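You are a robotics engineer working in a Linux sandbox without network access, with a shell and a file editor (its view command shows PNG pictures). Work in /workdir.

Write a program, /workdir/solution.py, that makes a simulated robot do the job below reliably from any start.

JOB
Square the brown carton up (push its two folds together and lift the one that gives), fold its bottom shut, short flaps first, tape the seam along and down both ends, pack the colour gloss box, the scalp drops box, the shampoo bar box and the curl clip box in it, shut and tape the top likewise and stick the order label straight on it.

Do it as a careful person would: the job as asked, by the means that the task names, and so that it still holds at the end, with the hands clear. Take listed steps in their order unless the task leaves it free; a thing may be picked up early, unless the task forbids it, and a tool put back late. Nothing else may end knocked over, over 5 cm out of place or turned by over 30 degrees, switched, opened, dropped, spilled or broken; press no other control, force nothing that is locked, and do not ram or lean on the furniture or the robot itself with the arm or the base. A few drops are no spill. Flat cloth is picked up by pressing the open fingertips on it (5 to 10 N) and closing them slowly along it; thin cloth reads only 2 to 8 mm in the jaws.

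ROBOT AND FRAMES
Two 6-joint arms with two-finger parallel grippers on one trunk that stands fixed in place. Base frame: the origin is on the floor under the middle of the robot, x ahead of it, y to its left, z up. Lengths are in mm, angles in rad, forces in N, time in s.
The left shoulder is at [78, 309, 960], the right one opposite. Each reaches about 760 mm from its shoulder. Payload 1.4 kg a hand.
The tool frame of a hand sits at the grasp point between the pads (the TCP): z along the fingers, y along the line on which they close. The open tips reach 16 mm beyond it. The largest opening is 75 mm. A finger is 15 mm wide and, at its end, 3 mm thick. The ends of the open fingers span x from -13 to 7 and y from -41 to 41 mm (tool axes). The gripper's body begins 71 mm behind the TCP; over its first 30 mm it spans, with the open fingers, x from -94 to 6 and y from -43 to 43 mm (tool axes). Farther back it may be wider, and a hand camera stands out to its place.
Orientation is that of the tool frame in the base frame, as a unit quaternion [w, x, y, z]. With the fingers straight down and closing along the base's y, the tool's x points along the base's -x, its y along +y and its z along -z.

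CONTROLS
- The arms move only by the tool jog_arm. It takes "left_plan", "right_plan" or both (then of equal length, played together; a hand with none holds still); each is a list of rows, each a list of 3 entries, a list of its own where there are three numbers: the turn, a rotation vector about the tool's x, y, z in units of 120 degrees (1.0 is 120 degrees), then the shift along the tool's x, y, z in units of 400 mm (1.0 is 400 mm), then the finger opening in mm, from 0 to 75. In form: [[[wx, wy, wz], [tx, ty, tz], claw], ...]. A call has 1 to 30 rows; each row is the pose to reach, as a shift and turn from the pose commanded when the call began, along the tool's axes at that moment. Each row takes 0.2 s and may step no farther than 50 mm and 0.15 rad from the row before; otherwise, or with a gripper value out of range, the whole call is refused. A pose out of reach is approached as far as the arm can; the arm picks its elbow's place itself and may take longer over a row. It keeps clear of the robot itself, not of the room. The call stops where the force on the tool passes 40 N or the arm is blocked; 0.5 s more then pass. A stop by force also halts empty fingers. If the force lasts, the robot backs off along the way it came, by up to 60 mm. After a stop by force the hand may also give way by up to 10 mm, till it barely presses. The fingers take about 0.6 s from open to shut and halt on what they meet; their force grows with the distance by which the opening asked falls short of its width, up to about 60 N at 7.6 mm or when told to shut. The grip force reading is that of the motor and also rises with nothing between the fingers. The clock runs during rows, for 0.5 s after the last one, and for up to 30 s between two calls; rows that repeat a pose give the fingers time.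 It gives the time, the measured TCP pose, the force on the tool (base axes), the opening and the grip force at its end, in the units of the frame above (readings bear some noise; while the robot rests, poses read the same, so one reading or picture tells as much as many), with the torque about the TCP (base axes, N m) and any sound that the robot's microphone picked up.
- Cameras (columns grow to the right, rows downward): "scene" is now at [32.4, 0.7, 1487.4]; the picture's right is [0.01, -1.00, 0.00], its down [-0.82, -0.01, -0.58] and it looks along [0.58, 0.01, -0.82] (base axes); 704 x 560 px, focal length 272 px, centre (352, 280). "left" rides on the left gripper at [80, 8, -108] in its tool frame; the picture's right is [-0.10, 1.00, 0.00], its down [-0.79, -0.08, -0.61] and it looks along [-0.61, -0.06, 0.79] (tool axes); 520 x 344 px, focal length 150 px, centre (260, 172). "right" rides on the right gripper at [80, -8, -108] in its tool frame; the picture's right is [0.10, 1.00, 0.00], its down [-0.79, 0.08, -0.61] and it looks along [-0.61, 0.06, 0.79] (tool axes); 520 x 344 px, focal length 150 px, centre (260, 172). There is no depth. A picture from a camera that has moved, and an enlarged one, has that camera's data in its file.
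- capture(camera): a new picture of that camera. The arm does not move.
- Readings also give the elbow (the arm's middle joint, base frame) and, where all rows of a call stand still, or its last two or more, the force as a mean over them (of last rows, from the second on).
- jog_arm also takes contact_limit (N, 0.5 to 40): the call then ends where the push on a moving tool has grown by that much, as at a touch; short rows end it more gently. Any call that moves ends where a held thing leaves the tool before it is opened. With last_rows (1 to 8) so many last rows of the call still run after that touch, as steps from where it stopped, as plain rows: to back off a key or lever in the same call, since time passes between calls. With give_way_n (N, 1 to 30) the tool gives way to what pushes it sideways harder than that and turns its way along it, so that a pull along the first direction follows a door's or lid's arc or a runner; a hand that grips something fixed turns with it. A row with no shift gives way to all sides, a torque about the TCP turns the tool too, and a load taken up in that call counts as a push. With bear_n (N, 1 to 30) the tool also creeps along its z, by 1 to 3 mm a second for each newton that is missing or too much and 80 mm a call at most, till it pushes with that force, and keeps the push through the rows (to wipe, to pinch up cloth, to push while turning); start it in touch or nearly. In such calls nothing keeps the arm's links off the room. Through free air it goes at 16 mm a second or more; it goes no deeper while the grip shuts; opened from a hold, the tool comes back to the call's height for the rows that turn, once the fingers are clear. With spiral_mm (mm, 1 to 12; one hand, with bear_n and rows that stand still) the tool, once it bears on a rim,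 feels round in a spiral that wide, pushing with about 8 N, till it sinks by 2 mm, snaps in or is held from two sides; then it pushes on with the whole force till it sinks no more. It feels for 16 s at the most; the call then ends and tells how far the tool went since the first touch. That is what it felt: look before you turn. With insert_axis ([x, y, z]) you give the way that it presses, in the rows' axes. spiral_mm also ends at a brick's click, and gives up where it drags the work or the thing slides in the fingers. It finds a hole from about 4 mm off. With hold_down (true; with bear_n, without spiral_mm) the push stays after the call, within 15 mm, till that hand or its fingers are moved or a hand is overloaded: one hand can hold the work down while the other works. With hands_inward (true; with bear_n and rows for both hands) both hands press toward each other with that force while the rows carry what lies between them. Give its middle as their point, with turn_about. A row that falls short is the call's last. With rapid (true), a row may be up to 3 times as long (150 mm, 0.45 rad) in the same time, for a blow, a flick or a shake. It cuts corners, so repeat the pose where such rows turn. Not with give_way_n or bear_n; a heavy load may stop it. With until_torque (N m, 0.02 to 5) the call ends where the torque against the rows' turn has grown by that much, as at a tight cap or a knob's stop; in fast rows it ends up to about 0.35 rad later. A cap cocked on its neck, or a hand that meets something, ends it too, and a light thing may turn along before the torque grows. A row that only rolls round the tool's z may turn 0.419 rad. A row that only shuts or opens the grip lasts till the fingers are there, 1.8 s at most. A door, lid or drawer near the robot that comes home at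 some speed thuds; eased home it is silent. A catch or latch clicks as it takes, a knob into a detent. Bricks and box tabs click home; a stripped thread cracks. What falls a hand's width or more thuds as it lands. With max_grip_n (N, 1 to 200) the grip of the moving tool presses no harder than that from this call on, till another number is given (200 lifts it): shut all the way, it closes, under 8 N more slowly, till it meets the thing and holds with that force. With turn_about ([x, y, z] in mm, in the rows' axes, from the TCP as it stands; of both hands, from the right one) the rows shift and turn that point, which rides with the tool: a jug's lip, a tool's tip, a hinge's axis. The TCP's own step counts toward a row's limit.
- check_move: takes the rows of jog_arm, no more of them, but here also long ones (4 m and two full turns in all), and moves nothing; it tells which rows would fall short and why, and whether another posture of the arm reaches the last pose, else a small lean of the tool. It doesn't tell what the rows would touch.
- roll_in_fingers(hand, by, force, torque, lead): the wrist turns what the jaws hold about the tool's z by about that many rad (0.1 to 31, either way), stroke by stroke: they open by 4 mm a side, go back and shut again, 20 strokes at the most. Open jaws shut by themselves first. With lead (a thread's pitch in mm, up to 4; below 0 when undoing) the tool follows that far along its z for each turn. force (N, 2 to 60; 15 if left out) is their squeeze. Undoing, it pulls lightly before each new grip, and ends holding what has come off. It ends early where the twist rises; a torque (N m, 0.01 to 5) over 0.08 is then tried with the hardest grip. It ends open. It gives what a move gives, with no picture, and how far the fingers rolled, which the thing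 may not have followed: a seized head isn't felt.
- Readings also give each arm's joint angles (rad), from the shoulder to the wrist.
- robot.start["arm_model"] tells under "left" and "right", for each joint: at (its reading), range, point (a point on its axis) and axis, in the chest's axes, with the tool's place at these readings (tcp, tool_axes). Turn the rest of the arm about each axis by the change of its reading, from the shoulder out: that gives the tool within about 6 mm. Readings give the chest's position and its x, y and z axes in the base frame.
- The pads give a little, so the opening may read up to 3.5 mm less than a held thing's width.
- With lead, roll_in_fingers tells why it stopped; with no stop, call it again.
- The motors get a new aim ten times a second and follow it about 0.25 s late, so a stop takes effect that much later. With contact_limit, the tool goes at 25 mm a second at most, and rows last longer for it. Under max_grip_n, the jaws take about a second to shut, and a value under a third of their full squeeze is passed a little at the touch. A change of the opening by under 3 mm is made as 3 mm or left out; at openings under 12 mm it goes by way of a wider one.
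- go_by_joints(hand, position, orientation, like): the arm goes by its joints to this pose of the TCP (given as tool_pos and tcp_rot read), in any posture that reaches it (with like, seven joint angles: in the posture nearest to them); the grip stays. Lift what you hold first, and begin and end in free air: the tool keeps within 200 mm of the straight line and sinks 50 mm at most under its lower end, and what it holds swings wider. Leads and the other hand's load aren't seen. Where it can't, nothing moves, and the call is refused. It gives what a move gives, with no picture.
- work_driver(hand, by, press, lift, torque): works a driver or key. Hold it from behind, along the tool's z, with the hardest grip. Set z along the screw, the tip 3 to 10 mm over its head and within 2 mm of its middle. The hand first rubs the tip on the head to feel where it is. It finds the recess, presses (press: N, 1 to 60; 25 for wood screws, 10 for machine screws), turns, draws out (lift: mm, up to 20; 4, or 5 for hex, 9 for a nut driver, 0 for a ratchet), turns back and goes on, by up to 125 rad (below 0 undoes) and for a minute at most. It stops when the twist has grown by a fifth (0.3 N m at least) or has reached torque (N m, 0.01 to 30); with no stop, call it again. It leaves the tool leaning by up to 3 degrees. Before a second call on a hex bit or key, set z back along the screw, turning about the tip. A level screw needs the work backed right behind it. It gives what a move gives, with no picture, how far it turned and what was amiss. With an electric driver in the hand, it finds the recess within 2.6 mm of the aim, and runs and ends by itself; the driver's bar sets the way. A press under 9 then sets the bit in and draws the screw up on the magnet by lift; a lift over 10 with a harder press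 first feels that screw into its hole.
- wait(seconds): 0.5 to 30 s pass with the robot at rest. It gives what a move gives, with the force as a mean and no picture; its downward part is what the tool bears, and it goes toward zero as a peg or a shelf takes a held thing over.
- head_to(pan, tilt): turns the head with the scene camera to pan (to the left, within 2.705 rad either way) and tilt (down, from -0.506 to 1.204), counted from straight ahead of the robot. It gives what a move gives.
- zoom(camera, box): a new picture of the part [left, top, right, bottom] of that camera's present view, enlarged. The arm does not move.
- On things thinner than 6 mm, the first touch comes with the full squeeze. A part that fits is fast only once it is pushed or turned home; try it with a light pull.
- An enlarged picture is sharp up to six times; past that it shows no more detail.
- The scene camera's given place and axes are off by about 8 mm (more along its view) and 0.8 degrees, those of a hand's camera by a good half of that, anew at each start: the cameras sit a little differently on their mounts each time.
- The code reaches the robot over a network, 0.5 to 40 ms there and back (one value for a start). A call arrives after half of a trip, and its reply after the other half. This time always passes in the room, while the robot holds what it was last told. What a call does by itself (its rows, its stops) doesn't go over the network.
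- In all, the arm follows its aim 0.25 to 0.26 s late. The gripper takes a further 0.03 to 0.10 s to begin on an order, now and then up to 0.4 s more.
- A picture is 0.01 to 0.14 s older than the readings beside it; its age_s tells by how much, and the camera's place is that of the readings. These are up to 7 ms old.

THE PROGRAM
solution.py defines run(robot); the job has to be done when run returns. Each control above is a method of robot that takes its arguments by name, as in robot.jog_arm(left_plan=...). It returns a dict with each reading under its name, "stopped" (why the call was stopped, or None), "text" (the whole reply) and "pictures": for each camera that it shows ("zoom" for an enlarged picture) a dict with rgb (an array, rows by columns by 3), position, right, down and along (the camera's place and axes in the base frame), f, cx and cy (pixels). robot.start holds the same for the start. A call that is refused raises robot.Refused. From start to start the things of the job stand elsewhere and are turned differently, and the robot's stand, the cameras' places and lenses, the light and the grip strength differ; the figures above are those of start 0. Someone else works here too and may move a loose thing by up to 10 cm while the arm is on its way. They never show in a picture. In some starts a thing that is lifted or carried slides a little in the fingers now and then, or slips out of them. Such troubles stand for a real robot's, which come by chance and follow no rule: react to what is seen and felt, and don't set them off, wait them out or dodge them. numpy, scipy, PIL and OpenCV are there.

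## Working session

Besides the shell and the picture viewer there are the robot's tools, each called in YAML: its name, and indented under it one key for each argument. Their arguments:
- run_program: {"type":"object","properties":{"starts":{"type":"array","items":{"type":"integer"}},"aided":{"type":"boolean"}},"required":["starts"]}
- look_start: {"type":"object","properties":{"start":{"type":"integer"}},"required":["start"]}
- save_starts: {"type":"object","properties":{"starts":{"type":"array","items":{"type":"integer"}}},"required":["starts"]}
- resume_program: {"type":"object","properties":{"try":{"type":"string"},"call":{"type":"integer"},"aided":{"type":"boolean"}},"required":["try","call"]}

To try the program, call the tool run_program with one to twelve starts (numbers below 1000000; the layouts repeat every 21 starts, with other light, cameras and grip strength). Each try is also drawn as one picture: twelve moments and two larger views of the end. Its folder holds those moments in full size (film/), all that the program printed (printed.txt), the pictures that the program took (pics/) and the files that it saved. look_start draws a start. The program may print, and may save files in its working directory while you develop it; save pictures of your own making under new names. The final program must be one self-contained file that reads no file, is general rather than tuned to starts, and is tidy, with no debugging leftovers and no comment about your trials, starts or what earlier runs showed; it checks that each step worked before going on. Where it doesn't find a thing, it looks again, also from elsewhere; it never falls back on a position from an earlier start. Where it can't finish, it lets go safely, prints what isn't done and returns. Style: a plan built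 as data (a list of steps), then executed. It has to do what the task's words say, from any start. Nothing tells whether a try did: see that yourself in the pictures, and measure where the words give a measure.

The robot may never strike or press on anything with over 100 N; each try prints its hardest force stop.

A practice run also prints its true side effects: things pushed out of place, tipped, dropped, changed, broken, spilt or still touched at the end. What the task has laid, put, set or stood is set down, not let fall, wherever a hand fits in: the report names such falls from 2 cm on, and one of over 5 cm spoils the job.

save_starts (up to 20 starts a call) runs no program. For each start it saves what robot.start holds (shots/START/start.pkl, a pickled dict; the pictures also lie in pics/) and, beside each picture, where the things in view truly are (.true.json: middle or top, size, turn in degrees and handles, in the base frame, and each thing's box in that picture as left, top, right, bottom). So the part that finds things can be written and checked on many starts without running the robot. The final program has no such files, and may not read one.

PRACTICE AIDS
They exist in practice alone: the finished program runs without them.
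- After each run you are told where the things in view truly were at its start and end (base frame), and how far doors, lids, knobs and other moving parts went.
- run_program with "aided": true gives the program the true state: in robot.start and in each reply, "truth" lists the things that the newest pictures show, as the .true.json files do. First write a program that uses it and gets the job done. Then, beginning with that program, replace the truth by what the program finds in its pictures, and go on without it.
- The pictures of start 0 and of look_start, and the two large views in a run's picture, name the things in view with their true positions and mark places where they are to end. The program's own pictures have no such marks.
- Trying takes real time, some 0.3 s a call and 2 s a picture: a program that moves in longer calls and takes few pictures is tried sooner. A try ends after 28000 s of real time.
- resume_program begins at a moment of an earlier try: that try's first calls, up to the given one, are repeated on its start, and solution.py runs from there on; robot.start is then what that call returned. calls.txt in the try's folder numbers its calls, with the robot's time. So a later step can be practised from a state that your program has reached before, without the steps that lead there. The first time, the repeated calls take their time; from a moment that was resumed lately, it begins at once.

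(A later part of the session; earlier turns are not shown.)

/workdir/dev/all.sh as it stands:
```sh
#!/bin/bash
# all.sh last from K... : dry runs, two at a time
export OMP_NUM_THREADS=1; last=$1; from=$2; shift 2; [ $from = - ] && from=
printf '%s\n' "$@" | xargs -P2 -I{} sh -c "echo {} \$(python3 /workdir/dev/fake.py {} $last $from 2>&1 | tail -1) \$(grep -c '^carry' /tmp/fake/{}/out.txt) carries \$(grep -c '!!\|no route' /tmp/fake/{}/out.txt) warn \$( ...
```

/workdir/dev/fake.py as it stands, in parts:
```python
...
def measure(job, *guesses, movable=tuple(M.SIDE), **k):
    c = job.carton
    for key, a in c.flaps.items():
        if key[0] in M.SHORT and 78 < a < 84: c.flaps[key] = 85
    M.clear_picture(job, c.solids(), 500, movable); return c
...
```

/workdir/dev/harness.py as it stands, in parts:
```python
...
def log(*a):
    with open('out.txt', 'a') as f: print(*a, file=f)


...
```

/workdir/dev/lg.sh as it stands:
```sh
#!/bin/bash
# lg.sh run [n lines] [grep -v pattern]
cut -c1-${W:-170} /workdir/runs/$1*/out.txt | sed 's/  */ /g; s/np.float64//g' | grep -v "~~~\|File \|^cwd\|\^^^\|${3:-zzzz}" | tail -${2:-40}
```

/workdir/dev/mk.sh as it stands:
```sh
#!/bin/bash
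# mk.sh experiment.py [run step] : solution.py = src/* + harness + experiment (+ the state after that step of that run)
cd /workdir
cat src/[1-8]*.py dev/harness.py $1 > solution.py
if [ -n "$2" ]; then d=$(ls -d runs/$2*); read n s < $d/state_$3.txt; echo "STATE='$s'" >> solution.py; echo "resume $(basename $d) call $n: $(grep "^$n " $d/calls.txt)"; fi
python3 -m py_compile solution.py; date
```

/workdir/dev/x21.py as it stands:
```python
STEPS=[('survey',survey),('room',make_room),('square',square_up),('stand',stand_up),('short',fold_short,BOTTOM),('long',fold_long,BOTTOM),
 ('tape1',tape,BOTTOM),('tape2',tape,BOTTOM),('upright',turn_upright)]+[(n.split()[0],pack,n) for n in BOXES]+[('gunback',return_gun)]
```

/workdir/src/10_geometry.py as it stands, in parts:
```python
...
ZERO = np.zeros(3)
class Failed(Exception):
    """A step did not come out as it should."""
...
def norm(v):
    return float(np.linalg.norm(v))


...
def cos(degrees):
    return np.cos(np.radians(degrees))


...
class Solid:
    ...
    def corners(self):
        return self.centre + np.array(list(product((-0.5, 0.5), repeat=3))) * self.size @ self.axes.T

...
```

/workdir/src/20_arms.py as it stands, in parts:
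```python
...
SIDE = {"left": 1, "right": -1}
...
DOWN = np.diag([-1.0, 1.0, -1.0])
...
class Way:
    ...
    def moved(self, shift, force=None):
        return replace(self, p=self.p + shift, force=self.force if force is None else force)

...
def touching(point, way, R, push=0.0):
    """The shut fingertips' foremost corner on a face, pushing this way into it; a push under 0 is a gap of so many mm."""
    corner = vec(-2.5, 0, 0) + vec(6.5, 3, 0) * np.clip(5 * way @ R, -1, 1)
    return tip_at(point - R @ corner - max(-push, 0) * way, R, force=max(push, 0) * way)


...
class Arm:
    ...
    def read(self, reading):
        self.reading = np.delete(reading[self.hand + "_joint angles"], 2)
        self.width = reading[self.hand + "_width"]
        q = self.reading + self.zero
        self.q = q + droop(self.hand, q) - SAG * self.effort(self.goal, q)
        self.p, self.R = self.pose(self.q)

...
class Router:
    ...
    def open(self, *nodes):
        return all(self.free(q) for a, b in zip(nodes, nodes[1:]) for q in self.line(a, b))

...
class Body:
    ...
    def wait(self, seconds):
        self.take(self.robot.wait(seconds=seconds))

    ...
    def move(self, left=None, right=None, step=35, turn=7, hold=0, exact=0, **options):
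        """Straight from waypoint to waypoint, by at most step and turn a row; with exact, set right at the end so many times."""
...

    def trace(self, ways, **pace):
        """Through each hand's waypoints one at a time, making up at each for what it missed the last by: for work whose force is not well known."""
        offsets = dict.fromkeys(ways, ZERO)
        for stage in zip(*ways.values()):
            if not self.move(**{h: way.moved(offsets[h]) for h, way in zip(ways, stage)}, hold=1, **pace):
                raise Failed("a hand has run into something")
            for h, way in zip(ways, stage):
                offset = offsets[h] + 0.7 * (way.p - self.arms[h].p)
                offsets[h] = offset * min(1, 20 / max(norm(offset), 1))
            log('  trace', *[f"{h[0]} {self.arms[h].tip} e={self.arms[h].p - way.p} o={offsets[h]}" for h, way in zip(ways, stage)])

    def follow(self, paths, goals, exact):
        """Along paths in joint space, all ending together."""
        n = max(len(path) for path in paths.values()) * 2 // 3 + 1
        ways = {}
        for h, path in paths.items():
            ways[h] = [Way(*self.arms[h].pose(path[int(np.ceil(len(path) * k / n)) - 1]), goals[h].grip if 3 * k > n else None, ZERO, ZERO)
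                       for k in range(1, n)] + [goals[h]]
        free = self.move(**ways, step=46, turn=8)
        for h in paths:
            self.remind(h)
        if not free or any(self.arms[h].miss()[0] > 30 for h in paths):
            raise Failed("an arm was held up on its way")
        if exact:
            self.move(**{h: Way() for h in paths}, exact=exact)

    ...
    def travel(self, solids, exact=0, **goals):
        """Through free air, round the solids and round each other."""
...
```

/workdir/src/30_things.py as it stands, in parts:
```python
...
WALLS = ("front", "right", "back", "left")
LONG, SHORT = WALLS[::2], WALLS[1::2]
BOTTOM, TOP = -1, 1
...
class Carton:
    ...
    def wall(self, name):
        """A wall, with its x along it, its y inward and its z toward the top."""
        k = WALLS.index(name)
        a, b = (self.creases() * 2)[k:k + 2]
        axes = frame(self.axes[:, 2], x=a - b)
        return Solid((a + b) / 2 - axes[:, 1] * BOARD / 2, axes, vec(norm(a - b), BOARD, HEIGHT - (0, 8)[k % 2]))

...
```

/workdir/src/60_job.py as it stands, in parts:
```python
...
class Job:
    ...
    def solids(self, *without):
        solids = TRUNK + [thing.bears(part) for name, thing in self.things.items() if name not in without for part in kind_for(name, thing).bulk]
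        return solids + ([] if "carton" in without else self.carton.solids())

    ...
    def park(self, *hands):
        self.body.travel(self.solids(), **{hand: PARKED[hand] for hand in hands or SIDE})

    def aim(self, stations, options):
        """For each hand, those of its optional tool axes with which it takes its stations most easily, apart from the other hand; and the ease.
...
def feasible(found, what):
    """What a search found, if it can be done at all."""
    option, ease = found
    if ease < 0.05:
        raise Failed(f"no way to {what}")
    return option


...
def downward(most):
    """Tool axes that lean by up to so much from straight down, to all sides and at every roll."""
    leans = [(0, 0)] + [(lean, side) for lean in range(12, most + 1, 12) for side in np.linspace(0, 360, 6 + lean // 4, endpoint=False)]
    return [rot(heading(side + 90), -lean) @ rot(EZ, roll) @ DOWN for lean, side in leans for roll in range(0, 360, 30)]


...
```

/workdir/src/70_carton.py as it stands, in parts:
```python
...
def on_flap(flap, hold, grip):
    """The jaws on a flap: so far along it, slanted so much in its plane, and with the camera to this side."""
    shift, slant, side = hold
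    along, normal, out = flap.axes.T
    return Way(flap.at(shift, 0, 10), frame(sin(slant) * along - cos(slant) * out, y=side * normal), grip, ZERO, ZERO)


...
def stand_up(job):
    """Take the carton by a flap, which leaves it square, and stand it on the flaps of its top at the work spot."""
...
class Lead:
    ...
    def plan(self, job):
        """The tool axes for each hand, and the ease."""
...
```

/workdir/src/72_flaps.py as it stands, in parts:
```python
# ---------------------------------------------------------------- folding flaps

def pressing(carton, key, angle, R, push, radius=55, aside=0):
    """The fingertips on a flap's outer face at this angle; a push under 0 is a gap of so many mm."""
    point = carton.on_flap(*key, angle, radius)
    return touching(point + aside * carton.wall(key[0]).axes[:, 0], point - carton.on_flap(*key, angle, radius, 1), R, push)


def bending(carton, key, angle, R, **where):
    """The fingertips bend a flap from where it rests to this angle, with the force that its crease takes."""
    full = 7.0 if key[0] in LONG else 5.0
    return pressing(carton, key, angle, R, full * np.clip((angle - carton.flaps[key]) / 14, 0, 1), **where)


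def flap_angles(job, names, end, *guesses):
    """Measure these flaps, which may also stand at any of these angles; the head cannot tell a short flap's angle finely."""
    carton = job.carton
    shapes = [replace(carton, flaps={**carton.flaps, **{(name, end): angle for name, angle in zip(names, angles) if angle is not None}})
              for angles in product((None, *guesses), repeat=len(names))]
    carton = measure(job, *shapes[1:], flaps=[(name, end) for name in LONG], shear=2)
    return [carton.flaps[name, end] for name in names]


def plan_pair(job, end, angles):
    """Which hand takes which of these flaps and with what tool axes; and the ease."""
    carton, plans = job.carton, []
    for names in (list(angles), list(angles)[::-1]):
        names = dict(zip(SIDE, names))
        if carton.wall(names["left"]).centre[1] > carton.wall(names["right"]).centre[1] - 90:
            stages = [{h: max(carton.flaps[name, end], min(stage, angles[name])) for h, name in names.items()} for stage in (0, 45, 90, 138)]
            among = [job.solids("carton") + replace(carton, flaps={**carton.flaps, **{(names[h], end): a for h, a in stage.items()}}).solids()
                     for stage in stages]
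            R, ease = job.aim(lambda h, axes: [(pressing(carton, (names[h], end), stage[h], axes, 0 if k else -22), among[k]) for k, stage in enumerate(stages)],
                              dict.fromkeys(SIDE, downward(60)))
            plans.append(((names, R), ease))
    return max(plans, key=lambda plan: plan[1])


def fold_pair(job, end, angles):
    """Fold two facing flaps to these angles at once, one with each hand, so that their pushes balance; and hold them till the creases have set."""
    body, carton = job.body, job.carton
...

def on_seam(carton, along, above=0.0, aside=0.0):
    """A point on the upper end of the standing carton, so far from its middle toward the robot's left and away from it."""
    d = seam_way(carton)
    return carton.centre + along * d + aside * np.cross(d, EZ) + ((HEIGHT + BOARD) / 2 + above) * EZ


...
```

```bash
cd /workdir && python3 - <<'EOF'
s=open('src/72_flaps.py').read()
i=s.index('def on_seam')
head='''# ---------------------------------------------------------------- folding flaps

FACING = dict(zip(WALLS, WALLS[2:] + WALLS[:2]))
SPRINGS_BACK_TO = 0.6


@dataclass
class Touch:
    """Fingertips on the outer face of a flap at some angle, so far from its crease and from its middle; a radius under 0 is on the wall.

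    They push so hard; a push under 0 is a gap of so many mm.
    """
    key: tuple
    angle: float
    push: float
    radius: float = 55.0
    aside: float = 0.0

    def on(self, carton, R, **changes):
        touch = replace(self, **changes)
        face, off = (carton.on_flap(*self.key, touch.angle, self.radius, gap) for gap in (0, 1))
        return touching(face + self.aside * carton.wall(self.key[0]).axes[:, 0], face - off, R, touch.push)


def bending(carton, key, angles, **where):
    """The touches that bend a flap on from where it rests through these angles, with the force that its crease takes."""
    rest, full = carton.flaps[key], 7.0 if key[0] in LONG else 5.0
    return [Touch(key, max(angle, rest), full * np.clip((angle - rest) / 14, 0, 1), **where) for angle in angles]


def propping(touches):
    """The touches on the facing wall that take up the level push of these."""
    return [Touch((FACING[touch.key[0]], touch.key[1]), 0, max(touch.push * cos(touch.angle), 0.5), -14) for touch in touches]


def stages(first, last):
    return [*np.arange(first, last, 9), last, last]


def bent(carton, touches, k, share=1.0):
    """The carton with the flaps as both hands' touches have them at this stage."""
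    angles = {course[k].key: course[k].angle for course in touches.values() if course[k].radius > 0}
    return replace(carton, flaps={**carton.flaps, **{key: max(share * angle, carton.flaps[key]) for key, angle in angles.items()}})


def plan_folding(job, touches):
    """The tool axes with which the hands go through these touches; and the ease."""
    carton, last = job.carton, len(touches["left"]) - 1
    marks = [(0, -22)] + [(k, 0) for k in (last // 3, 2 * last // 3, last - 2)]
    among = [job.solids("carton") + bent(carton, touches, k).solids() for k, _ in marks]
    R, ease = job.aim(lambda h, axes: [(touches[h][k].on(carton, axes, push=push), solids) for (k, push), solids in zip(marks, among)],
                      dict.fromkeys(SIDE, downward(60)))
    return (touches, R), ease


def fold(job, pairs):
    """Lead the hands through the easiest of these pairs of touches, whose pushes balance, and hold on till the creases have set."""
    body, carton = job.body, job.carton
    choices = [dict(zip(SIDE, order)) for pair in pairs for order in (pair, pair[::-1])]
    choices = [touches for touches in choices if np.subtract(*(touches[h][0].on(carton, DOWN).p[1] for h in SIDE)) > -90]
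    touches, R = feasible(max((plan_folding(job, touches) for touches in choices), key=lambda plan: plan[1]), "fold the flaps")
    log('fold', {h: course[-1] for h, course in touches.items()})

    def at(k, share=1.0, **changes):
        return {h: course[k].on(carton, R[h], angle=share * course[k].angle, **changes) for h, course in touches.items()}

    job.travel(exact=1, **at(0, push=-22))
    body.move(**at(0, push=-7), exact=2, tag='near')
    body.trace([at(k) for k in range(1, len(touches["left"]))], step=5)
    body.wait(5)
    for share in (0.83, 0.66, 0.5):
        body.move(**at(-1, share, push=0), step=10)
    body.move(**at(-1, 0.45, push=-16), step=10)
    job.carton = bent(carton, touches, -1, SPRINGS_BACK_TO)
    job.park()


def flap_angles(job, names, end, *guesses):
    """Measure these flaps, which may also stand at any of these angles; the head cannot tell a short flap's angle finely."""
    carton = job.carton
    shapes = [replace(carton, flaps={**carton.flaps, **{(name, end): angle for name, angle in zip(names, angles) if angle is not None}})
              for angles in product((None, *guesses), repeat=len(names))]
    carton = measure(job, *shapes[1:], flaps=[(name, end) for name in LONG], shear=2)
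    return [carton.flaps[name, end] for name in names]


def fold_short(job, end):
    """A flap springs back by two fifths, so the short ones are bent well past shut: else the long ones would catch on their corners."""
    if end == BOTTOM:
        stand_up(job)
    fold(job, [[bending(job.carton, (name, end), stages(0, 148)) for name in SHORT]])
    if min(flap_angles(job, SHORT, end, 0)) < 60:
        raise Failed("the short flaps do not stay down")


def fold_long(job, end):
    """One after the other, while the other hand props the facing wall."""
    for _ in range(3):
        angles = dict(zip(LONG, flap_angles(job, LONG, end, 10)))
        bends = [bending(job.carton, (name, end), stages(angle, 90)) for name, angle in angles.items() if angle < 42]
        if not bends:
            return
        fold(job, [(touches, propping(touches)) for touches in bends])
    raise Failed("the long flaps do not fold")


'''
open('src/72_flaps.py','w').write(head+s[i:])
s=open('src/20_arms.py').read()
i=s.index('    def trace'); j=s.index('    def follow')
s=s[:i]+'''    def trace(self, stages, **pace):
        """Through both hands' waypoints stage by stage, making up at each for what they missed the last by: for work whose force is not well known."""
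        offsets = dict.fromkeys(SIDE, ZERO)
        for stage in stages:
            if not self.move(**{h: way.moved(offsets[h]) for h, way in stage.items()}, hold=1, **pace):
                raise Failed("a hand has run into something")
            for h, way in stage.items():
                offset = offsets[h] + 0.7 * (way.p - self.arms[h].p)
                offsets[h] = offset * min(1, 20 / max(norm(offset), 1))
            log('  trace', *[f"{h[0]} {self.arms[h].tip} e={self.arms[h].p - way.p} o={offsets[h]}" for h, way in stage.items()])

'''+s[j:]
open('src/20_arms.py','w').write(s)
EOF
cat dev/fake.py; ls runs | tail -14; ls runs/070_start12
```

```text
"""Dry run of solution.py on a perfect robot from the surveyed layouts: fake.py K [last step]"""
import sys, pickle, os, json, types, numpy as np
k = sys.argv[1]; os.makedirs(f'/tmp/fake/{k}', exist_ok=True); os.chdir(f'/tmp/fake/{k}')
if os.path.exists('out.txt'): os.remove('out.txt')
M = types.ModuleType('solution'); sys.modules['solution'] = M; G = M.__dict__
exec(compile(open('/workdir/solution.py').read(), 'solution.py', 'exec'), G)
class Fake:
    class Refused(Exception): pass
    start = {}; t = 0
    def reply(s):
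        out = dict(t=round(s.t, 1), stopped=None, text='')
        for h, a in s.job.body.arms.items():
            q = a.solve(a.goal); q = np.clip(q - a.zero - M.droop(h, q) + M.SAG * a.effort(a.goal, q), M.LOW, M.HIGH)
            out.update({h + '_joint angles': np.insert(q, 2, 0), h + '_width': s.width(h, a), h + '_force': [0, 0, 0]})
        return out
    def width(s, h, a):
        if a.goal.grip: a.had = None; return a.goal.grip
        if getattr(a, 'had', None): return a.had
        if a.width > 15:
            for n, t in s.job.things.items():
                if n in M.BOXES and np.linalg.norm(t.centre - a.goal.p) < 55: a.had = t.size[0]; return a.had
                if n == M.GUN and np.linalg.norm(t.centre - a.goal.p) < 90: a.had = 21.8; return 21.8
            if np.linalg.norm(s.job.carton.flap('back', -1).centre - a.goal.p) < 60: a.had = 3; return 3
        return 0.0
    def jog_arm(s, **k): s.t += 0.5 + 0.2 * len(k.get('left_plan') or k.get('right_plan')); return s.reply()
    def wait(s, seconds): s.t += seconds; return s.reply()
    def go_by_joints(s, **k): s.t += 0.7; return s.reply()
f = Fake()
_thaw = M.thaw
def thaw(o):
    x = _thaw(o)
    if isinstance(x, M.Job):
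        f.job = x
        for a, v in dict(work_spot=None,packing_spot=None, lane=None, gun_home=None, taped=set()).items(): vars(x).setdefault(a, v)
        vars(x.carton).setdefault('goods', {})
    return x
M.thaw = thaw
M.Eyes.look = lambda *a, **k: None
def measure(job, *guesses, movable=tuple(M.SIDE), **k):
    c = job.carton
    for key, a in c.flaps.items():
        if key[0] in M.SHORT and 78 < a < 84: c.flaps[key] = 85
    M.clear_picture(job, c.solids(), 500, movable); return c
def find(job, name):
    M.clear_picture(job, M.kind_for(name, job.things[name]).parts(M.place_of(job.things[name])), 300); return job.things[name]
M.measure, M.find = measure, find
M.seen_from = lambda job, hand, name, thing: thing
M.reseat = M.peek = M.see = lambda *a, **k: None
M.Arm.learn = lambda *a: None
for name in ('wall_taped', 'label_pose'):
    if 'FAKE_' + name in G: G[name] = G['FAKE_' + name]
if len(sys.argv) > 3: M.STATE = open(f'state_{sys.argv[3]}.txt').read().split()[1]
else: M.STATE = open(f'/workdir/v/lay/{k}.txt').read().split()[1]
if len(sys.argv) > 2 and sys.argv[2] != '-': M.STEPS = M.STEPS[:[s[0] for s in M.STEPS].index(sys.argv[2]) + 1]
M.RETRY = False
M.run(f)
062_start17
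062_start18
062_start19
063_start0
063_start12
063_start13
063_start8
064_start12
065_start12
066_start12
067_start12
068_start12
069_start12
070_start12
calls.txt
cases.txt
film
film.png
out.txt
pics
printed.txt
solution.py
state_short.txt
truth.jsonl
```

```bash
cd /workdir && grep -n "def fold\b\|def fold(\|def trace" src/*.py && dev/mk.sh dev/x21.py && time dev/all.sh long - 12 8 && grep "^aim\|^fold\|^==" /tmp/fake/12/out.txt | tail -16 | cut -c1-260
```

```text
src/20_arms.py:378:    def trace(self, stages, **pace):
src/72_flaps.py:56:def fold(job, pairs):
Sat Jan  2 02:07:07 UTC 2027
8 2 carries 1 warn == long done #167 t=323.1 cpu=17.5
12 1 carries 5 warn == long done #149 t=285.1 cpu=19.8
== room done #19 t=34.9 cpu=2.3
aim 1.0 [('l', 1.0, [0.16, -0.13, -0.98], [0.86, 0.5, 0.07]), ('r', 1.0, [0.0, 0.0, -1.0], [-1.0, 0.0, 0.0])]
== square done #51 t=110.2 cpu=12.6
== stand done #60 t=128.7 cpu=2.8
aim 0.31 [('l', np.float64(0.64), [-0.0, -0.41, -0.91], [0.0, 0.91, -0.41]), ('r', 0.56, [0.0, 0.41, -0.91], [-0.0, -0.91, -0.41])]
fold {'left': Touch(key=('left', -1), angle=148, push=np.float64(5.0), radius=55.0, aside=0.0), 'right': Touch(key=('right', -1), angle=148, push=np.float64(5.0), radius=55.0, aside=0.0)}
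== short done #93 t=177.7 cpu=2.8
aim -0.01 [('l', 1.0, [0.35, -0.2, -0.91], [0.83, 0.52, 0.2]), ('r', -0.01, [-0.13, 0.73, -0.67], [-0.83, 0.29, 0.48])]
aim -0.07 [('l', np.float64(-0.07), [0.13, -0.73, -0.67], [-0.89, -0.39, 0.25]), ('r', 1.0, [0.21, -0.0, -0.98], [-0.98, -0.0, -0.21])]
aim 0.56 [('l', np.float64(0.56), [0.37, -0.64, -0.67], [-0.33, 0.58, -0.74]), ('r', np.float64(0.56), [0.41, -0.0, -0.91], [0.79, -0.5, 0.35])]
aim 1.0 [('l', 1.0, [0.72, -0.49, -0.5], [0.23, 0.84, -0.49]), ('r', 1.0, [0.2, 0.35, -0.91], [0.04, -0.94, -0.35])]
fold {'left': Touch(key=('front', -1), angle=0, push=0.5, radius=-14, aside=0.0), 'right': Touch(key=('back', -1), angle=90, push=np.float64(7.0), radius=55.0, aside=0.0)}
aim 1.0 [('l', 1.0, [0.57, -0.48, -0.67], [0.78, 0.57, 0.25]), ('r', 1.0, [0.16, 0.13, -0.98], [-0.86, 0.5, -0.07])]
aim 0.53 [('l', np.float64(0.53), [0.06, -0.86, -0.5], [-0.47, 0.42, -0.78]), ('r', 1.0, [0.21, -0.0, -0.98], [-0.98, -0.0, -0.21])]
fold {'left': Touch(key=('front', -1), angle=90, push=np.float64(7.0), radius=55.0, aside=0.0), 'right': Touch(key=('back', -1), angle=0, push=0.5, radius=-14, aside=0.0)}
== long done #149 t=285.1 cpu=19.8
real	0m41.181s
user	1m11.809s
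sys	0m0.148s
```

```bash
cd /workdir && dev/mk.sh dev/x21.py 070_start12 short
```

```text
resume 070_start12 call 224: 224 427.7 s zoom
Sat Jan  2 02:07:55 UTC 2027
```

resume_program:
  try: "070_start12"
  call: 224
  aided: true

```text
start 12: the program ran to its end; ended at 550 s after 39 calls; force stops 0; side effects: none; picture: runs/071_start12/film.png
truly, at the start (base frame, mm): brown carton middle [440.0, -145.0, 742.0], turned -90.0 degrees; colour gloss box middle [359.0, 245.0, 758.0], turned 14.0 degrees; brown carton inside top [398.0, -145.0, 818.0], turned -90.0 degrees; scalp drops box middle [491.0, 96.0, 758.0], turned 84.0 degrees; shampoo bar box middle [310.0, 81.0, 755.0], turned -53.0 degrees; curl clip box middle [533.0, 201.0, 752.0], turned -28.0 degrees; order label middle [590.0, 80.0, 815.0], turned -90.0 degrees; brown carton left bottom flap middle [358.0, -110.0, 748.0], turned to 0.0 degrees (shut 90.0, open 0.0); brown carton front bottom flap middle [354.0, -145.0, 742.0], turned to 0.0 degrees (shut 90.0, open 0.0); brown carton left wall middle [440.0, -110.0, 748.0], turned to 2.0 degrees (shut 90.0, open 0.0); brown carton back bottom flap middle [354.0, -295.0, 751.0], turned to 0.0 degrees (shut 90.0, open 0.0); brown carton left top flap middle [522.0, -110.0, 748.0], turned to 0.0 degrees (shut 90.0, open 0.0); brown carton front top flap middle [526.0, -145.0, 742.0], turned to 0.0 degrees (shut 90.0, open 0.0); brown carton back wall middle [440.0, -295.0, 751.0], turned to 178.0 degrees (shut 90.0, open 0.0); brown carton back top flap middle [526.0, -295.0, 751.0], turned to 0.0 degrees (shut 90.0, open 0.0); label feeder middle [616.0, 80.0, 777.0], turned -90.0 degrees
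truly, at the end (base frame, mm): brown carton middle [364.0, -116.0, 864.0], turned -77.0 degrees; colour gloss box middle [359.0, 245.0, 758.0], turned 14.0 degrees; brown carton inside top [439.0, -98.0, 906.0], turned -77.0 degrees; scalp drops box middle [491.0, 96.0, 758.0], turned 84.0 degrees; shampoo bar box middle [438.0, 334.0, 755.0], turned 96.0 degrees; curl clip box middle [533.0, 201.0, 752.0], turned -28.0 degrees; order label middle [590.0, 80.0, 815.0], turned -90.0 degrees; brown carton front bottom flap middle [364.0, -116.0, 950.0], turned to -0.2 degrees (shut 90.0, open 0.0); brown carton left bottom flap middle [421.0, -30.0, 911.0], turned to 86.5 degrees (shut 90.0, open 0.0); brown carton front top flap middle [365.0, -116.0, 778.0], turned to 0.3 degrees (shut 90.0, open 0.0); brown carton right bottom flap middle [458.0, -173.0, 908.0], turned to 90.5 degrees (shut 90.0, open 0.0); brown carton back bottom flap middle [516.0, -86.0, 950.0], turned to -1.5 degrees (shut 90.0, open 0.0); brown carton left wall middle [414.0, 8.0, 864.0], turned to 87.4 degrees (shut 90.0, open 0.0); brown carton right wall middle [466.0, -210.0, 864.0], turned to 87.4 degrees (shut 90.0, open 0.0); brown carton back wall middle [515.0, -87.0, 864.0], turned to 92.6 degrees (shut 90.0, open 0.0); brown carton left top flap middle [414.0, 8.0, 782.0], turned to 0.0 degrees (shut 90.0, open 0.0)
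truly, parts that move: brown carton left bottom flap turns from 90 (shut) to 0 (open) degrees: 0 at the start, 0 to 146.6 on the way, 86.5 at the end; brown carton front bottom flap turns from 90 (shut) to 0 (open) degrees: 0 at the start, -2.2 to 0 on the way, -0.2 at the end; brown carton left wall turns from 90 (shut) to 0 (open) degrees: 2 at the start, 2 to 87.4 on the way, 87.4 at the end; brown carton back bottom flap turns from 90 (shut) to 0 (open) degrees: 0 at the start, -2.4 to 1.4 on the way, -1.5 at the end; brown carton left top flap turns from 90 (shut) to 0 (open) degrees: 0 at the start, 0 to 0 on the way, 0 at the end; brown carton front top flap turns from 90 (shut) to 0 (open) degrees: 0 at the start, 0 to 0.3 on the way, 0.3 at the end; brown carton back wall turns from 90 (shut) to 0 (open) degrees: 178 at the start, 92.6 to 178 on the way, 92.6 at the end; brown carton back top flap turns from 90 (shut) to 0 (open) degrees: 0 at the start, -0.3 to 1 on the way, 1 at the end
failed in long
```

```bash
cd /workdir && W=220 dev/lg.sh 071 50
```

```text
 seen #225 [ 425.8 -103.4 864. ] psi=103.6 ang=88.0 rb=89 bb=38 lb=89 s=[0.53, 0.54, 0.54, 0.53, 0.53] moved=[-0.1 -0.3] 0.2
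 TRUE #225 [ 429.5 -104.5 864. ] psi=103.9 ang=87.4 rb=90 lb=87 up=[0. 0.] n=11
aim 0.49 [('l', 1.0, [0.57, -0.48, -0.67], [0.78, 0.57, 0.25]), ('r', (0.49), [0.16, 0.13, -0.98], [-0.48, -0.85, -0.2])]
aim 0.46 [('l', (0.46), [0.06, -0.86, -0.5], [-0.47, 0.42, -0.78]), ('r', 1.0, [0.21, -0.0, -0.98], [-0.98, -0.0, -0.21])]
aim 1.0 [('l', 1.0, [0.18, -0.56, -0.81], [-0.54, -0.74, 0.39]), ('r', 1.0, [0.59, -0.0, -0.81], [0.7, -0.5, 0.51])]
aim 1.0 [('l', 1.0, [0.74, -0.0, -0.67], [-0.33, 0.87, -0.37]), ('r', 1.0, [0.2, 0.35, -0.91], [0.04, -0.94, -0.35])]
fold {'left': Touch(key=('front', -1), angle=0, push=0.5, radius=-14, aside=0.0), 'right': Touch(key=('back', -1), angle=90, push=(7.0), radius=55.0, aside=0.0)}
 no route left [(4, 13), (0, 21)] 1 1 [0.62, 0.72, 0.99, 1.09, 1.03, -0.85] [1.22, 0.83, 1.16, 0.8, 2.34, 0.03]
 no route left [(4, 13), (0, 21)] 1 1 [0.62, 0.72, 0.99, 1.09, 1.03, -0.85] [1.22, 0.83, 1.16, 0.8, 2.34, 0.03]
 ?? #226 l e=[ 33.9 10.3 137.3] p=[ 345.6 -110.1 1041.6] q=[1.14, 0.92, 0.43, 1.34, 2.29, -0.02] dq=[ 4.7 -5.2 41.7 -31.2 3.2 2.5] cmd=[ 4.8 -7. 42.9 -32.6 4.3 3. ] apart=30 trunk=44
 near #236 t=469.2 l tip=[ 339.1 -116.7 896.1] e=[0.8 0.1 2.4] re=[-0.1 -0.3 0.1] w=0.0
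 near #236 t=469.2 r tip=[476.3 -91.5 960.5] e=[-1.2 -0.8 -2.2] re=[-0.2 0.6 -0.4] w=0.0
 trace l [ 350.9 -113.9 895.1] e=[5.8 1.2 1.4] o=[-4.1 -0.8 -1. ] r [ 443.6 -103.6 933.5] e=[-20.8 -9.4 -18.8] o=[14.1 6.4 12.7]
 trace l [ 354.2 -107.7 901.1] e=[8.8 7. 6.9] o=[-10.2 -5.7 -5.8] r [ 433.3 -108.8 926.3] e=[-24.3 -12.6 -19.1] o=[14.3 7. 12. ]
 trace l [ 350.3 -110.1 893.1] e=[ 4.9 4.5 -1. ] o=[-13.6 -8.9 -5.1] r [ 432.6 -106.2 919.6] e=[-21. -9.1 -18.5] o=[14.3 6.6 12.3]
 trace l [ 343.7 -116.4 893.4] e=[-1.7 -1.7 -0.8] o=[-12.4 -7.7 -4.5] r [ 436. -106.6 913.8] e=[-14.7 -8.9 -16.4] o=[13.5 7. 13. ]
 trace l [ 340.9 -118.3 891.8] e=[-4.2 -3.4 -2. ] o=[-9.5 -5.3 -3.1] r [ 438.3 -104.2 905.8] e=[-10.7 -6.1 -16. ] o=[12.3 6.7 14.3]
 trace l [ 340.7 -118.6 890.5] e=[-4.5 -3.6 -3.3] o=[-6.4 -2.8 -0.8] r [ 441.2 -101.3 902.1] e=[ -7.6 -3.3 -13.1] o=[11.5 5.9 15.3]
 trace l [ 342.3 -118.1 893.5] e=[-2.9 -3.1 -0.4] o=[-4.3 -0.6 -0.5] r [ 443.6 -101.4 904.7] e=[ -5.3 -3.4 -10.6] o=[10.7 5.8 15.9]
 no route left [(0, 15), (1, 176)] 1 10 [1.21, 0.83, 1.16, 0.79, 2.34, 0.01] [-1.09, 0.24, 1.49, 1.4, 1.57, -0.04]
 seen #255 [ 436.5 -100. 864. ] psi=102.7 ang=88.5 rb=89 lb=89 s=[0.55, 0.56, 0.56, 0.55, 0.56] moved=[10.7 3.3] -0.9
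 TRUE #255 [ 439.2 -100.5 864. ] psi=103.1 ang=88.5 rb=89 lb=89 up=[-0. 0.] n=2
aim -0.04 [('l', 1.0, [0.7, -0.25, -0.67], [0.45, 0.89, 0.13]), ('r', -0.04, [0.41, -0.0, -0.91], [0.79, -0.5, 0.35])]
aim -0.16 [('l', (-0.16), [0.13, -0.73, -0.67], [-0.54, -0.62, 0.57]), ('r', 1.0, [0.21, -0.0, -0.98], [-0.98, -0.0, -0.21])]
aim 0.54 [('l', (0.54), [0.39, -0.44, -0.81], [-0.54, -0.82, 0.18]), ('r', 1.0, [0.54, 0.24, -0.81], [0.48, -0.87, 0.06])]
aim 0.97 [('l', 1.0, [0.59, -0.0, -0.81], [0.7, 0.5, 0.51]), ('r', 0.97, [0.2, 0.35, -0.91], [0.04, -0.94, -0.35])]
fold {'left': Touch(key=('front', -1), angle=0, push=0.5, radius=-14, aside=0.0), 'right': Touch(key=('back', -1), angle=90, push=(7.0), radius=55.0, aside=0.0)}
 no route left [(1, 176), (0, 25)] 10 1 [-1.09, 0.24, 1.49, 1.4, 1.57, -0.04] [1.23, 0.79, 1.26, 0.85, 2.16, -1.47]
 no route left [(1, 176), (0, 25)] 10 1 [-1.09, 0.24, 1.49, 1.4, 1.57, -0.04] [1.23, 0.79, 1.26, 0.85, 2.16, -1.47]
 ?? #262 r e=[ 10.2 -43.3 100.6] p=[ 546.7 -126.1 1082.8] q=[0.34, 0.74, 0.44, 1.44, 1.31, -1.18] dq=[ 5.2 3.5 15.4 -9.3 1.4 4.3] cmd=[ 5.6 4.7 16.6 -10.8 2.7 4.8] apart=43 trunk=149
propping(touches)) for touches in bends])
 job.travel(exact=1, **at(0, push=-22))
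 self.body.travel([*self.solids(), *shun], exact, **{**away, **goals})
 self.follow({h: paths[h]}, goals, exact)
 raise Failed("an arm was held up on its way")
<run_path>.Failed: an arm was held up on its way
```

```bash
cd /workdir && tail -42 runs/071_start12/calls.txt | tr '\n' ';'; echo; ls runs/071_start12 runs/071_start12/pics; grep -h "??" runs/06*/out.txt runs/07*/out.txt | sed 's/  */ /g' | cut -c1-230 | tail -20
```

```text
221 423.6 s wait;222 426.5 s jog_arm;223 427.7 s jog_arm;224 427.7 s zoom;225 427.8 s zoom;226 454.4 s jog_arm;227 455.6 s go_by_joints;228 456.8 s jog_arm;229 457.9 s jog_arm;230 462.5 s jog_arm;231 463.2 s go_by_joints;232 464.4 s jog_arm;233 465.7 s jog_arm;234 466.9 s jog_arm;235 468.0 s jog_arm;236 469.2 s jog_arm;237 470.8 s jog_arm;238 472.1 s jog_arm;239 473.3 s jog_arm;240 474.4 s jog_arm;241 475.6 s jog_arm;242 476.7 s jog_arm;243 477.7 s jog_arm;244 483.2 s wait;245 484.4 s jog_arm;246 485.3 s jog_arm;247 486.4 s jog_arm;248 487.5 s jog_arm;249 494.8 s jog_arm;250 497.2 s jog_arm;251 497.9 s go_by_joints;252 504.1 s jog_arm;253 505.4 s jog_arm;254 506.2 s go_by_joints;255 506.2 s zoom;256 536.0 s jog_arm;257 540.6 s jog_arm;258 541.3 s go_by_joints;259 542.5 s jog_arm;260 543.6 s jog_arm;261 548.8 s jog_arm;262 550.3 s jog_arm;
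runs/071_start12:
calls.txt
cases.txt
film
film.png
out.txt
pics
printed.txt
solution.py
truth.jsonl

runs/071_start12/pics:
263_zoom.json
263_zoom.png
264_zoom.json
264_zoom.png
296_zoom.json
296_zoom.png
 ?? #107 l e=[ 10.8 -10.4 21.6] p=[ 499.1 -165.6 793.4] q=[0.77, 1.32, 0.55, 0.69, 1.55, 0.77] dq=[-0. -0. 3.6 0. -0.1 0.1] cmd=[ 0.4 -1.3 2.3 -1.4 0.9 0.7] apart=360 trunk=81
 ?? #108 l e=[-3.4 1.3 -3.3] p=[468.7 18.3 822.5] q=[0.63, 1.02, 0.95, 1.07, 1.44, -0.89] dq=[-0.1 0.1 -1. 0.3 -0. -0. ] cmd=[ 0.3 1.5 0.3 -1.1 1. 0.7] apart=423 trunk=128
 ?? #135 l e=[-3. -0.6 -5.9] p=[565.3 34.5 821.4] q=[0.62, 1.08, 0.95, 0.74, 2.28, 1.02] dq=[-0.2 -0.2 -0.8 0.5 -0.1 -0. ] cmd=[ 0.1 1.3 0.3 -1. 1. -0.7] apart=424 trunk=121
 ?? #178 l e=[ 8.5 -4.9 15.6] p=[622.5 -70.1 801.5] q=[0.46, 1.36, 0.63, 0.51, 1.35, 1.58] dq=[ 0. 0.6 0.8 1.5 0.3 -0.2] cmd=[ 0.3 3.5 0.8 4.2 1.5 -1.1] apart=482 trunk=91
 ?? #189 l e=[ 4.8 -2.3 5. ] p=[575.4 22.1 792.6] q=[0.52, 1.26, 0.63, 0.86, 1.77, 0.48] dq=[ 0.1 0.7 -0.6 1.3 0.1 -0.1] cmd=[-0.3 -2.1 0.1 -0.8 -1.1 0.8] apart=463 trunk=102
 ?? #156 l e=[ 0.2 -2.6 3.9] p=[ 309.8 -138. 766.1] q=[1.13, 0.83, 1.77, -0.15, 1.77, -0.72] dq=[-0.1 0.4 0.1 0.1 0.1 -0.2] cmd=[-0.4 -2.1 -1.2 -1.4 -0.3 0.2] apart=226 trunk=37
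 ?? set #190 l e=[3.1 0. 3.5] p=[482.4 -40.7 960.5] q=[0.57, 0.82, 0.86, 0.89, 1.13, -0.62] dq=[-0. 0.2 0.3 0.3 -0.7 0.4] cmd=[ 0.4 1.6 1.2 1.7 -2.4 1.3] apart=399 trunk=144
 ?? #175 l e=[-9.2 5.6 -8.7] p=[464.7 53.7 814.9] q=[0.47, 0.66, 1.65, 0.4, 1.24, -0.57] dq=[ 0.1 0. -1.7 -0.1 -0. -0.2] cmd=[ 0.6 1.3 0.1 1.3 -0.7 0.4] apart=463 trunk=154
 ?? lower #164 l e=[-3.1 2.8 -4.3] p=[535. 213.6 818. ] q=[0.19, 0.98, 1.02, 0.99, 1.58, 0.0] dq=[ 0.2 0.1 -1.3 0.6 -0.2 -0. ] cmd=[-0.1 1.8 -0. -0.9 0.8 -0.6] apart=537 trunk=128
 ?? set #208 l e=[ 2. -0.6 4.3] p=[498.6 -81.2 961.3] q=[0.65, 0.92, 0.68, 0.95, 1.17, -0.54] dq=[ 0. 0. 0.7 -0. -0.2 0. ] cmd=[ 0.1 1.9 -0.8 1.9 -1.8 0.7] apart=403 trunk=133
 ?? #214 l e=[0.6 0.5 5.2] p=[ 326.6 -115. 988.9] q=[1.0, 0.36, 1.55, 0.61, 1.42, -1.57] dq=[ 0.1 0.6 -0. 0.1 0. -0. ] cmd=[ 0.4 -1.5 -1.6 1.6 0.9 -0.8] apart=71 trunk=78
 ?? #232 r e=[ 4.6 -4. 5.8] p=[ 427.3 -123.6 965.4] q=[0.16, 0.24, 1.81, 0.85, 1.08, 1.73] dq=[ 0.5 0.7 0.4 0.3 -0.6 0.4] cmd=[ 1.4 2.7 1.9 1.4 -1.8 -0.1] apart=496 trunk=180
 ?? set #236 r e=[2.1 4.6 6.7] p=[ 489.1 -129.5 963.2] q=[0.1, 0.66, 1.21, 1.21, 1.01, 1.38] dq=[-0.3 0.5 0.1 0.8 1.1 -0.1] cmd=[-0.8 3.4 2.2 2.2 2.4 -0.7] apart=543 trunk=156
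 ?? #213 r e=[-1.9 -0.1 -5.3] p=[529.2 -89.7 981.6] q=[0.23, 0.86, 0.71, 1.22, 1.04, 0.33] dq=[-0. -0.2 -0.8 0.1 0. -0. ] cmd=[ 0.3 1.3 -0.3 1.1 -1.1 -0.6] apart=71 trunk=139
 ?? #216 r e=[-1.1 -1.9 -5.1] p=[524.3 -89. 971.1] q=[0.42, 0.76, 0.82, 1.15, 1.53, -0.09] dq=[ 0.2 -0.2 -0.7 0.1 0.1 0.1] cmd=[-0.1 1.1 0.2 1. 1.1 -0.7] apart=51 trunk=147
 ?? #231 r e=[ 5.1 0.8 -24.7] p=[ 580.6 -117.8 969.4] q=[0.03, 1.26, 0.37, 1.5, 0.52, 1.51] dq=[ -0. 1.8 -21.4 17.8 0.5 -0.2] cmd=[ 0.5 3. -3.3 3. -0.6 0.4] apart=562 trunk=101
 ?? #226 l e=[ 33.9 10.3 137.3] p=[ 345.6 -110.1 1041.6] q=[1.14, 0.92, 0.43, 1.34, 2.29, -0.02] dq=[ 4.7 -5.2 41.7 -31.2 3.2 2.5] cmd=[ 4.8 -7. 42.9 -32.6 4.3 3. ] apart=30 trunk=44
 ?? #262 r e=[ 10.2 -43.3 100.6] p=[ 546.7 -126.1 1082.8] q=[0.34, 0.74, 0.44, 1.44, 1.31, -1.18] dq=[ 5.2 3.5 15.4 -9.3 1.4 4.3] cmd=[ 5.6 4.7 16.6 -10.8 2.7 4.8] apart=43 trunk=149
```

View /workdir/runs/071_start12/film.png

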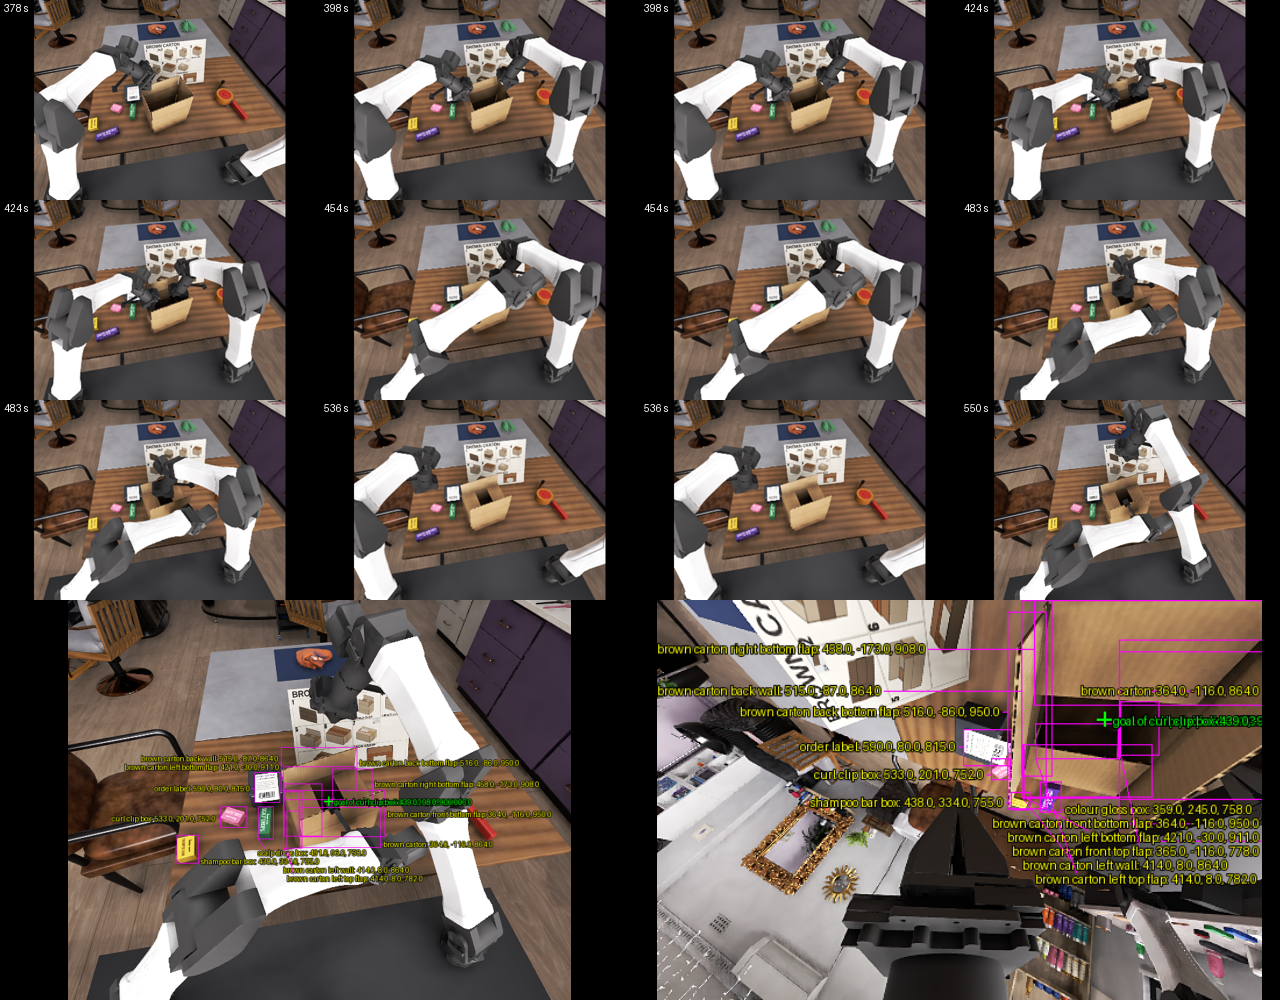

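```bash
cd /workdir && cat dev/x22.py | head -30; cat > /tmp/probe.py <<'EOF'
import numpy as np
from scipy.spatial.transform import Rotation
def run(robot):
    s = robot.start
    print(s['text'][:900])
    q = s['right_tcp_rot']; R = Rotation.from_quat(np.roll(q, -1)).as_matrix()
    for d in ([-10, 43, -100], [0, 0, -50], [0, 0, -20], [0,0,20]):
        rows = [[[0, 0, 0], (R.T @ np.array(d) * f / 400).tolist(), 0.0] for f in (0.25, 0.5, 0.75, 1)]
        print(d, robot.check_move(right_plan=rows)['text'][:600])
    print(s['left_joint angles'], s['right_joint angles'])
EOF
cp /tmp/probe.py solution.py
```

```text
def ask(job, seq):
    plans = {}
    for h in SIDE:
        p0, R0 = chain(h, job.body.arms[h].command)[:2]
        plans[h + '_plan'] = []
        for qs in seq:
            p, R = chain(h, qs[h])[:2]
            plans[h + '_plan'].append([(rotvec(R0.T @ R) / np.radians(120)).tolist(), (R0.T @ (p - p0) / 400).tolist(), 0.0])
    return job.body.robot.check_move(**plans)
def probe(job):
    body, carton, end = job.body, job.carton, BOTTOM
    names, R = feasible(plan_pair(job, end, dict.fromkeys(LONG, 90)), "fold the flaps")
    at = lambda h, a, push: pressing(carton, (names[h], end), a, R[h], push)
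    job.travel(exact=1, **{h: at(h, 0, -22) for h in SIDE})
    seq = []
    for a in (0, 10, 20, 30, 45, 60, 75, 90):
        qs = {}
        for h, arm in body.arms.items():
            w = at(h, a, 7); q = arm.solve(w); qs[h] = q + arm.lead(w, q)
        seq.append(qs)
        log(a, apart(*[body.arms[h].spheres_at(at(h, a, 7))[6:] for h in SIDE]), apart(*[body.arms[h].spheres(qs[h], 0)[6:] for h in SIDE]))
    r = ask(job, seq); log(r['text']); log(sorted(r))
    peek(job, carton.centre + 150 * EZ, 600)
STEPS=[('short',None),('probe',probe)]
```

resume_program:
  try: "071_start12"
  call: 262
  aided: true

```text
start 12: the program ran to its end; ended at 550 s after 4 calls; force stops 0; side effects: none; picture: runs/072_start12/film.png
truly, at the start (base frame, mm): brown carton middle [440.0, -145.0, 742.0], turned -90.0 degrees; colour gloss box middle [359.0, 245.0, 758.0], turned 14.0 degrees; brown carton inside top [398.0, -145.0, 818.0], turned -90.0 degrees; scalp drops box middle [491.0, 96.0, 758.0], turned 84.0 degrees; shampoo bar box middle [310.0, 81.0, 755.0], turned -53.0 degrees; curl clip box middle [533.0, 201.0, 752.0], turned -28.0 degrees; order label middle [590.0, 80.0, 815.0], turned -90.0 degrees; brown carton left bottom flap middle [358.0, -110.0, 748.0], turned to 0.0 degrees (shut 90.0, open 0.0); brown carton front bottom flap middle [354.0, -145.0, 742.0], turned to 0.0 degrees (shut 90.0, open 0.0); brown carton left wall middle [440.0, -110.0, 748.0], turned to 2.0 degrees (shut 90.0, open 0.0); brown carton back bottom flap middle [354.0, -295.0, 751.0], turned to 0.0 degrees (shut 90.0, open 0.0); brown carton left top flap middle [522.0, -110.0, 748.0], turned to 0.0 degrees (shut 90.0, open 0.0); brown carton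 front top flap middle [526.0, -145.0, 742.0], turned to 0.0 degrees (shut 90.0, open 0.0); brown carton back wall middle [440.0, -295.0, 751.0], turned to 178.0 degrees (shut 90.0, open 0.0); brown carton back top flap middle [526.0, -295.0, 751.0], turned to 0.0 degrees (shut 90.0, open 0.0); label feeder middle [616.0, 80.0, 777.0], turned -90.0 degrees
truly, at the end (base frame, mm): brown carton middle [364.0, -116.0, 864.0], turned -77.0 degrees; colour gloss box middle [359.0, 245.0, 758.0], turned 14.0 degrees; brown carton inside top [439.0, -98.0, 906.0], turned -77.0 degrees; scalp drops box middle [491.0, 96.0, 758.0], turned 84.0 degrees; shampoo bar box middle [438.0, 334.0, 755.0], turned 96.0 degrees; curl clip box middle [533.0, 201.0, 752.0], turned -28.0 degrees; order label middle [590.0, 80.0, 815.0], turned -90.0 degrees; brown carton front bottom flap middle [364.0, -116.0, 950.0], turned to -0.2 degrees (shut 90.0, open 0.0); brown carton left bottom flap middle [421.0, -30.0, 911.0], turned to 86.5 degrees (shut 90.0, open 0.0); brown carton front top flap middle [365.0, -116.0, 778.0], turned to 0.3 degrees (shut 90.0, open 0.0); brown carton right bottom flap middle [458.0, -173.0, 908.0], turned to 90.5 degrees (shut 90.0, open 0.0); brown carton back bottom flap middle [516.0, -86.0, 950.0], turned to -1.5 degrees (shut 90.0, open 0.0); brown carton left wall middle [414.0, 8.0, 864.0], turned to 87.4 degrees (shut 90.0, open 0.0); brown carton right wall middle [466.0, -210.0, 864.0], turned to 87.4 degrees (shut 90.0, open 0.0); brown carton back wall middle [515.0, -87.0, 864.0], turned to 92.6 degrees (shut 90.0, open 0.0); brown carton left top flap middle [414.0, 8.0, 782.0], turned to 0.0 degrees (shut 90.0, open 0.0)
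truly, parts that move: brown carton left bottom flap turns from 90 (shut) to 0 (open) degrees: 0 at the start, 0 to 86.6 on the way, 86.5 at the end; brown carton front bottom flap turns from 90 (shut) to 0 (open) degrees: 0 at the start, -1.5 to 0 on the way, -0.2 at the end; brown carton left wall turns from 90 (shut) to 0 (open) degrees: 2 at the start, 2 to 87.4 on the way, 87.4 at the end; brown carton back bottom flap turns from 90 (shut) to 0 (open) degrees: 0 at the start, -1.5 to 0 on the way, -1.5 at the end; brown carton left top flap turns from 90 (shut) to 0 (open) degrees: 0 at the start, 0 to 0 on the way, 0 at the end; brown carton front top flap turns from 90 (shut) to 0 (open) degrees: 0 at the start, 0 to 0.3 on the way, 0.3 at the end; brown carton back wall turns from 90 (shut) to 0 (open) degrees: 178 at the start, 92.6 to 178 on the way, 92.6 at the end; brown carton back top flap turns from 90 (shut) to 0 (open) degrees: 0 at the start, 0 to 1 on the way, 1 at the end
t: 550.3
left_tool_pos: [346.0, -100.0, 900.7]
left_tcp_rot: [0.043, 0.925, 0.248, 0.283]
left_force: [1.9, -5.5, -2.0]
left_torque: [0.14, 0.13, -0.07]
left_width: 0.0
left_grasp_force: 44.2
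left_joint angles: [1.208, 0.771, 0.0, 1.274, 0.934, 2.131, -1.457]
left_elbow: [132.1, 109.0, 1149.0]
right_tool_pos: [544.5, -124.9, 1090.9]
right_tcp_rot: [-0.308, 0.676, -0.669, -0.016]
right_force: [-3.8, -2.4, 0.1]
right_torque: [0.02, 0.06, -0.05]
right_width: 0.0
right_grasp_force: 40.3
right_joint angles: [0.33, 0.728, 0.0, 0.445, 1.403, 1.281, -1.166]
right_elbow: [244.9, -237.0, 1157.0]
right hand out of reach, approached as far as the arm can: row 5 (row 5: the arm would meet the other arm; short by 25.0 mm and 0.035 rad)
right joints allow a turn about the tool's z of: [0.0, -0.873]
the right upper arm leant on something, up to 6 N
chest position: [0.0, -0.1, 960.1]
chest axes: [[1.0, 0
[-10, 43, -100] every row is in reach
[0, 0, -50] every row is in reach
[0, 0, -20] every row is in reach
[0, 0, 20] right hand would fall short: row 1, 2, 3, 4 (row 1: the arm would meet the other arm; short by 5.0 mm and 0.0 rad; no clear posture reaches the last pose from here; it does with the tool turned by [0.035, -0.227, -0.105] rad about the base axes)
[1.208, 0.771, 0.0, 1.274, 0.934, 2.131, -1.457] [0.33, 0.728, 0.0, 0.445, 1.403, 1.281, -1.166]
```

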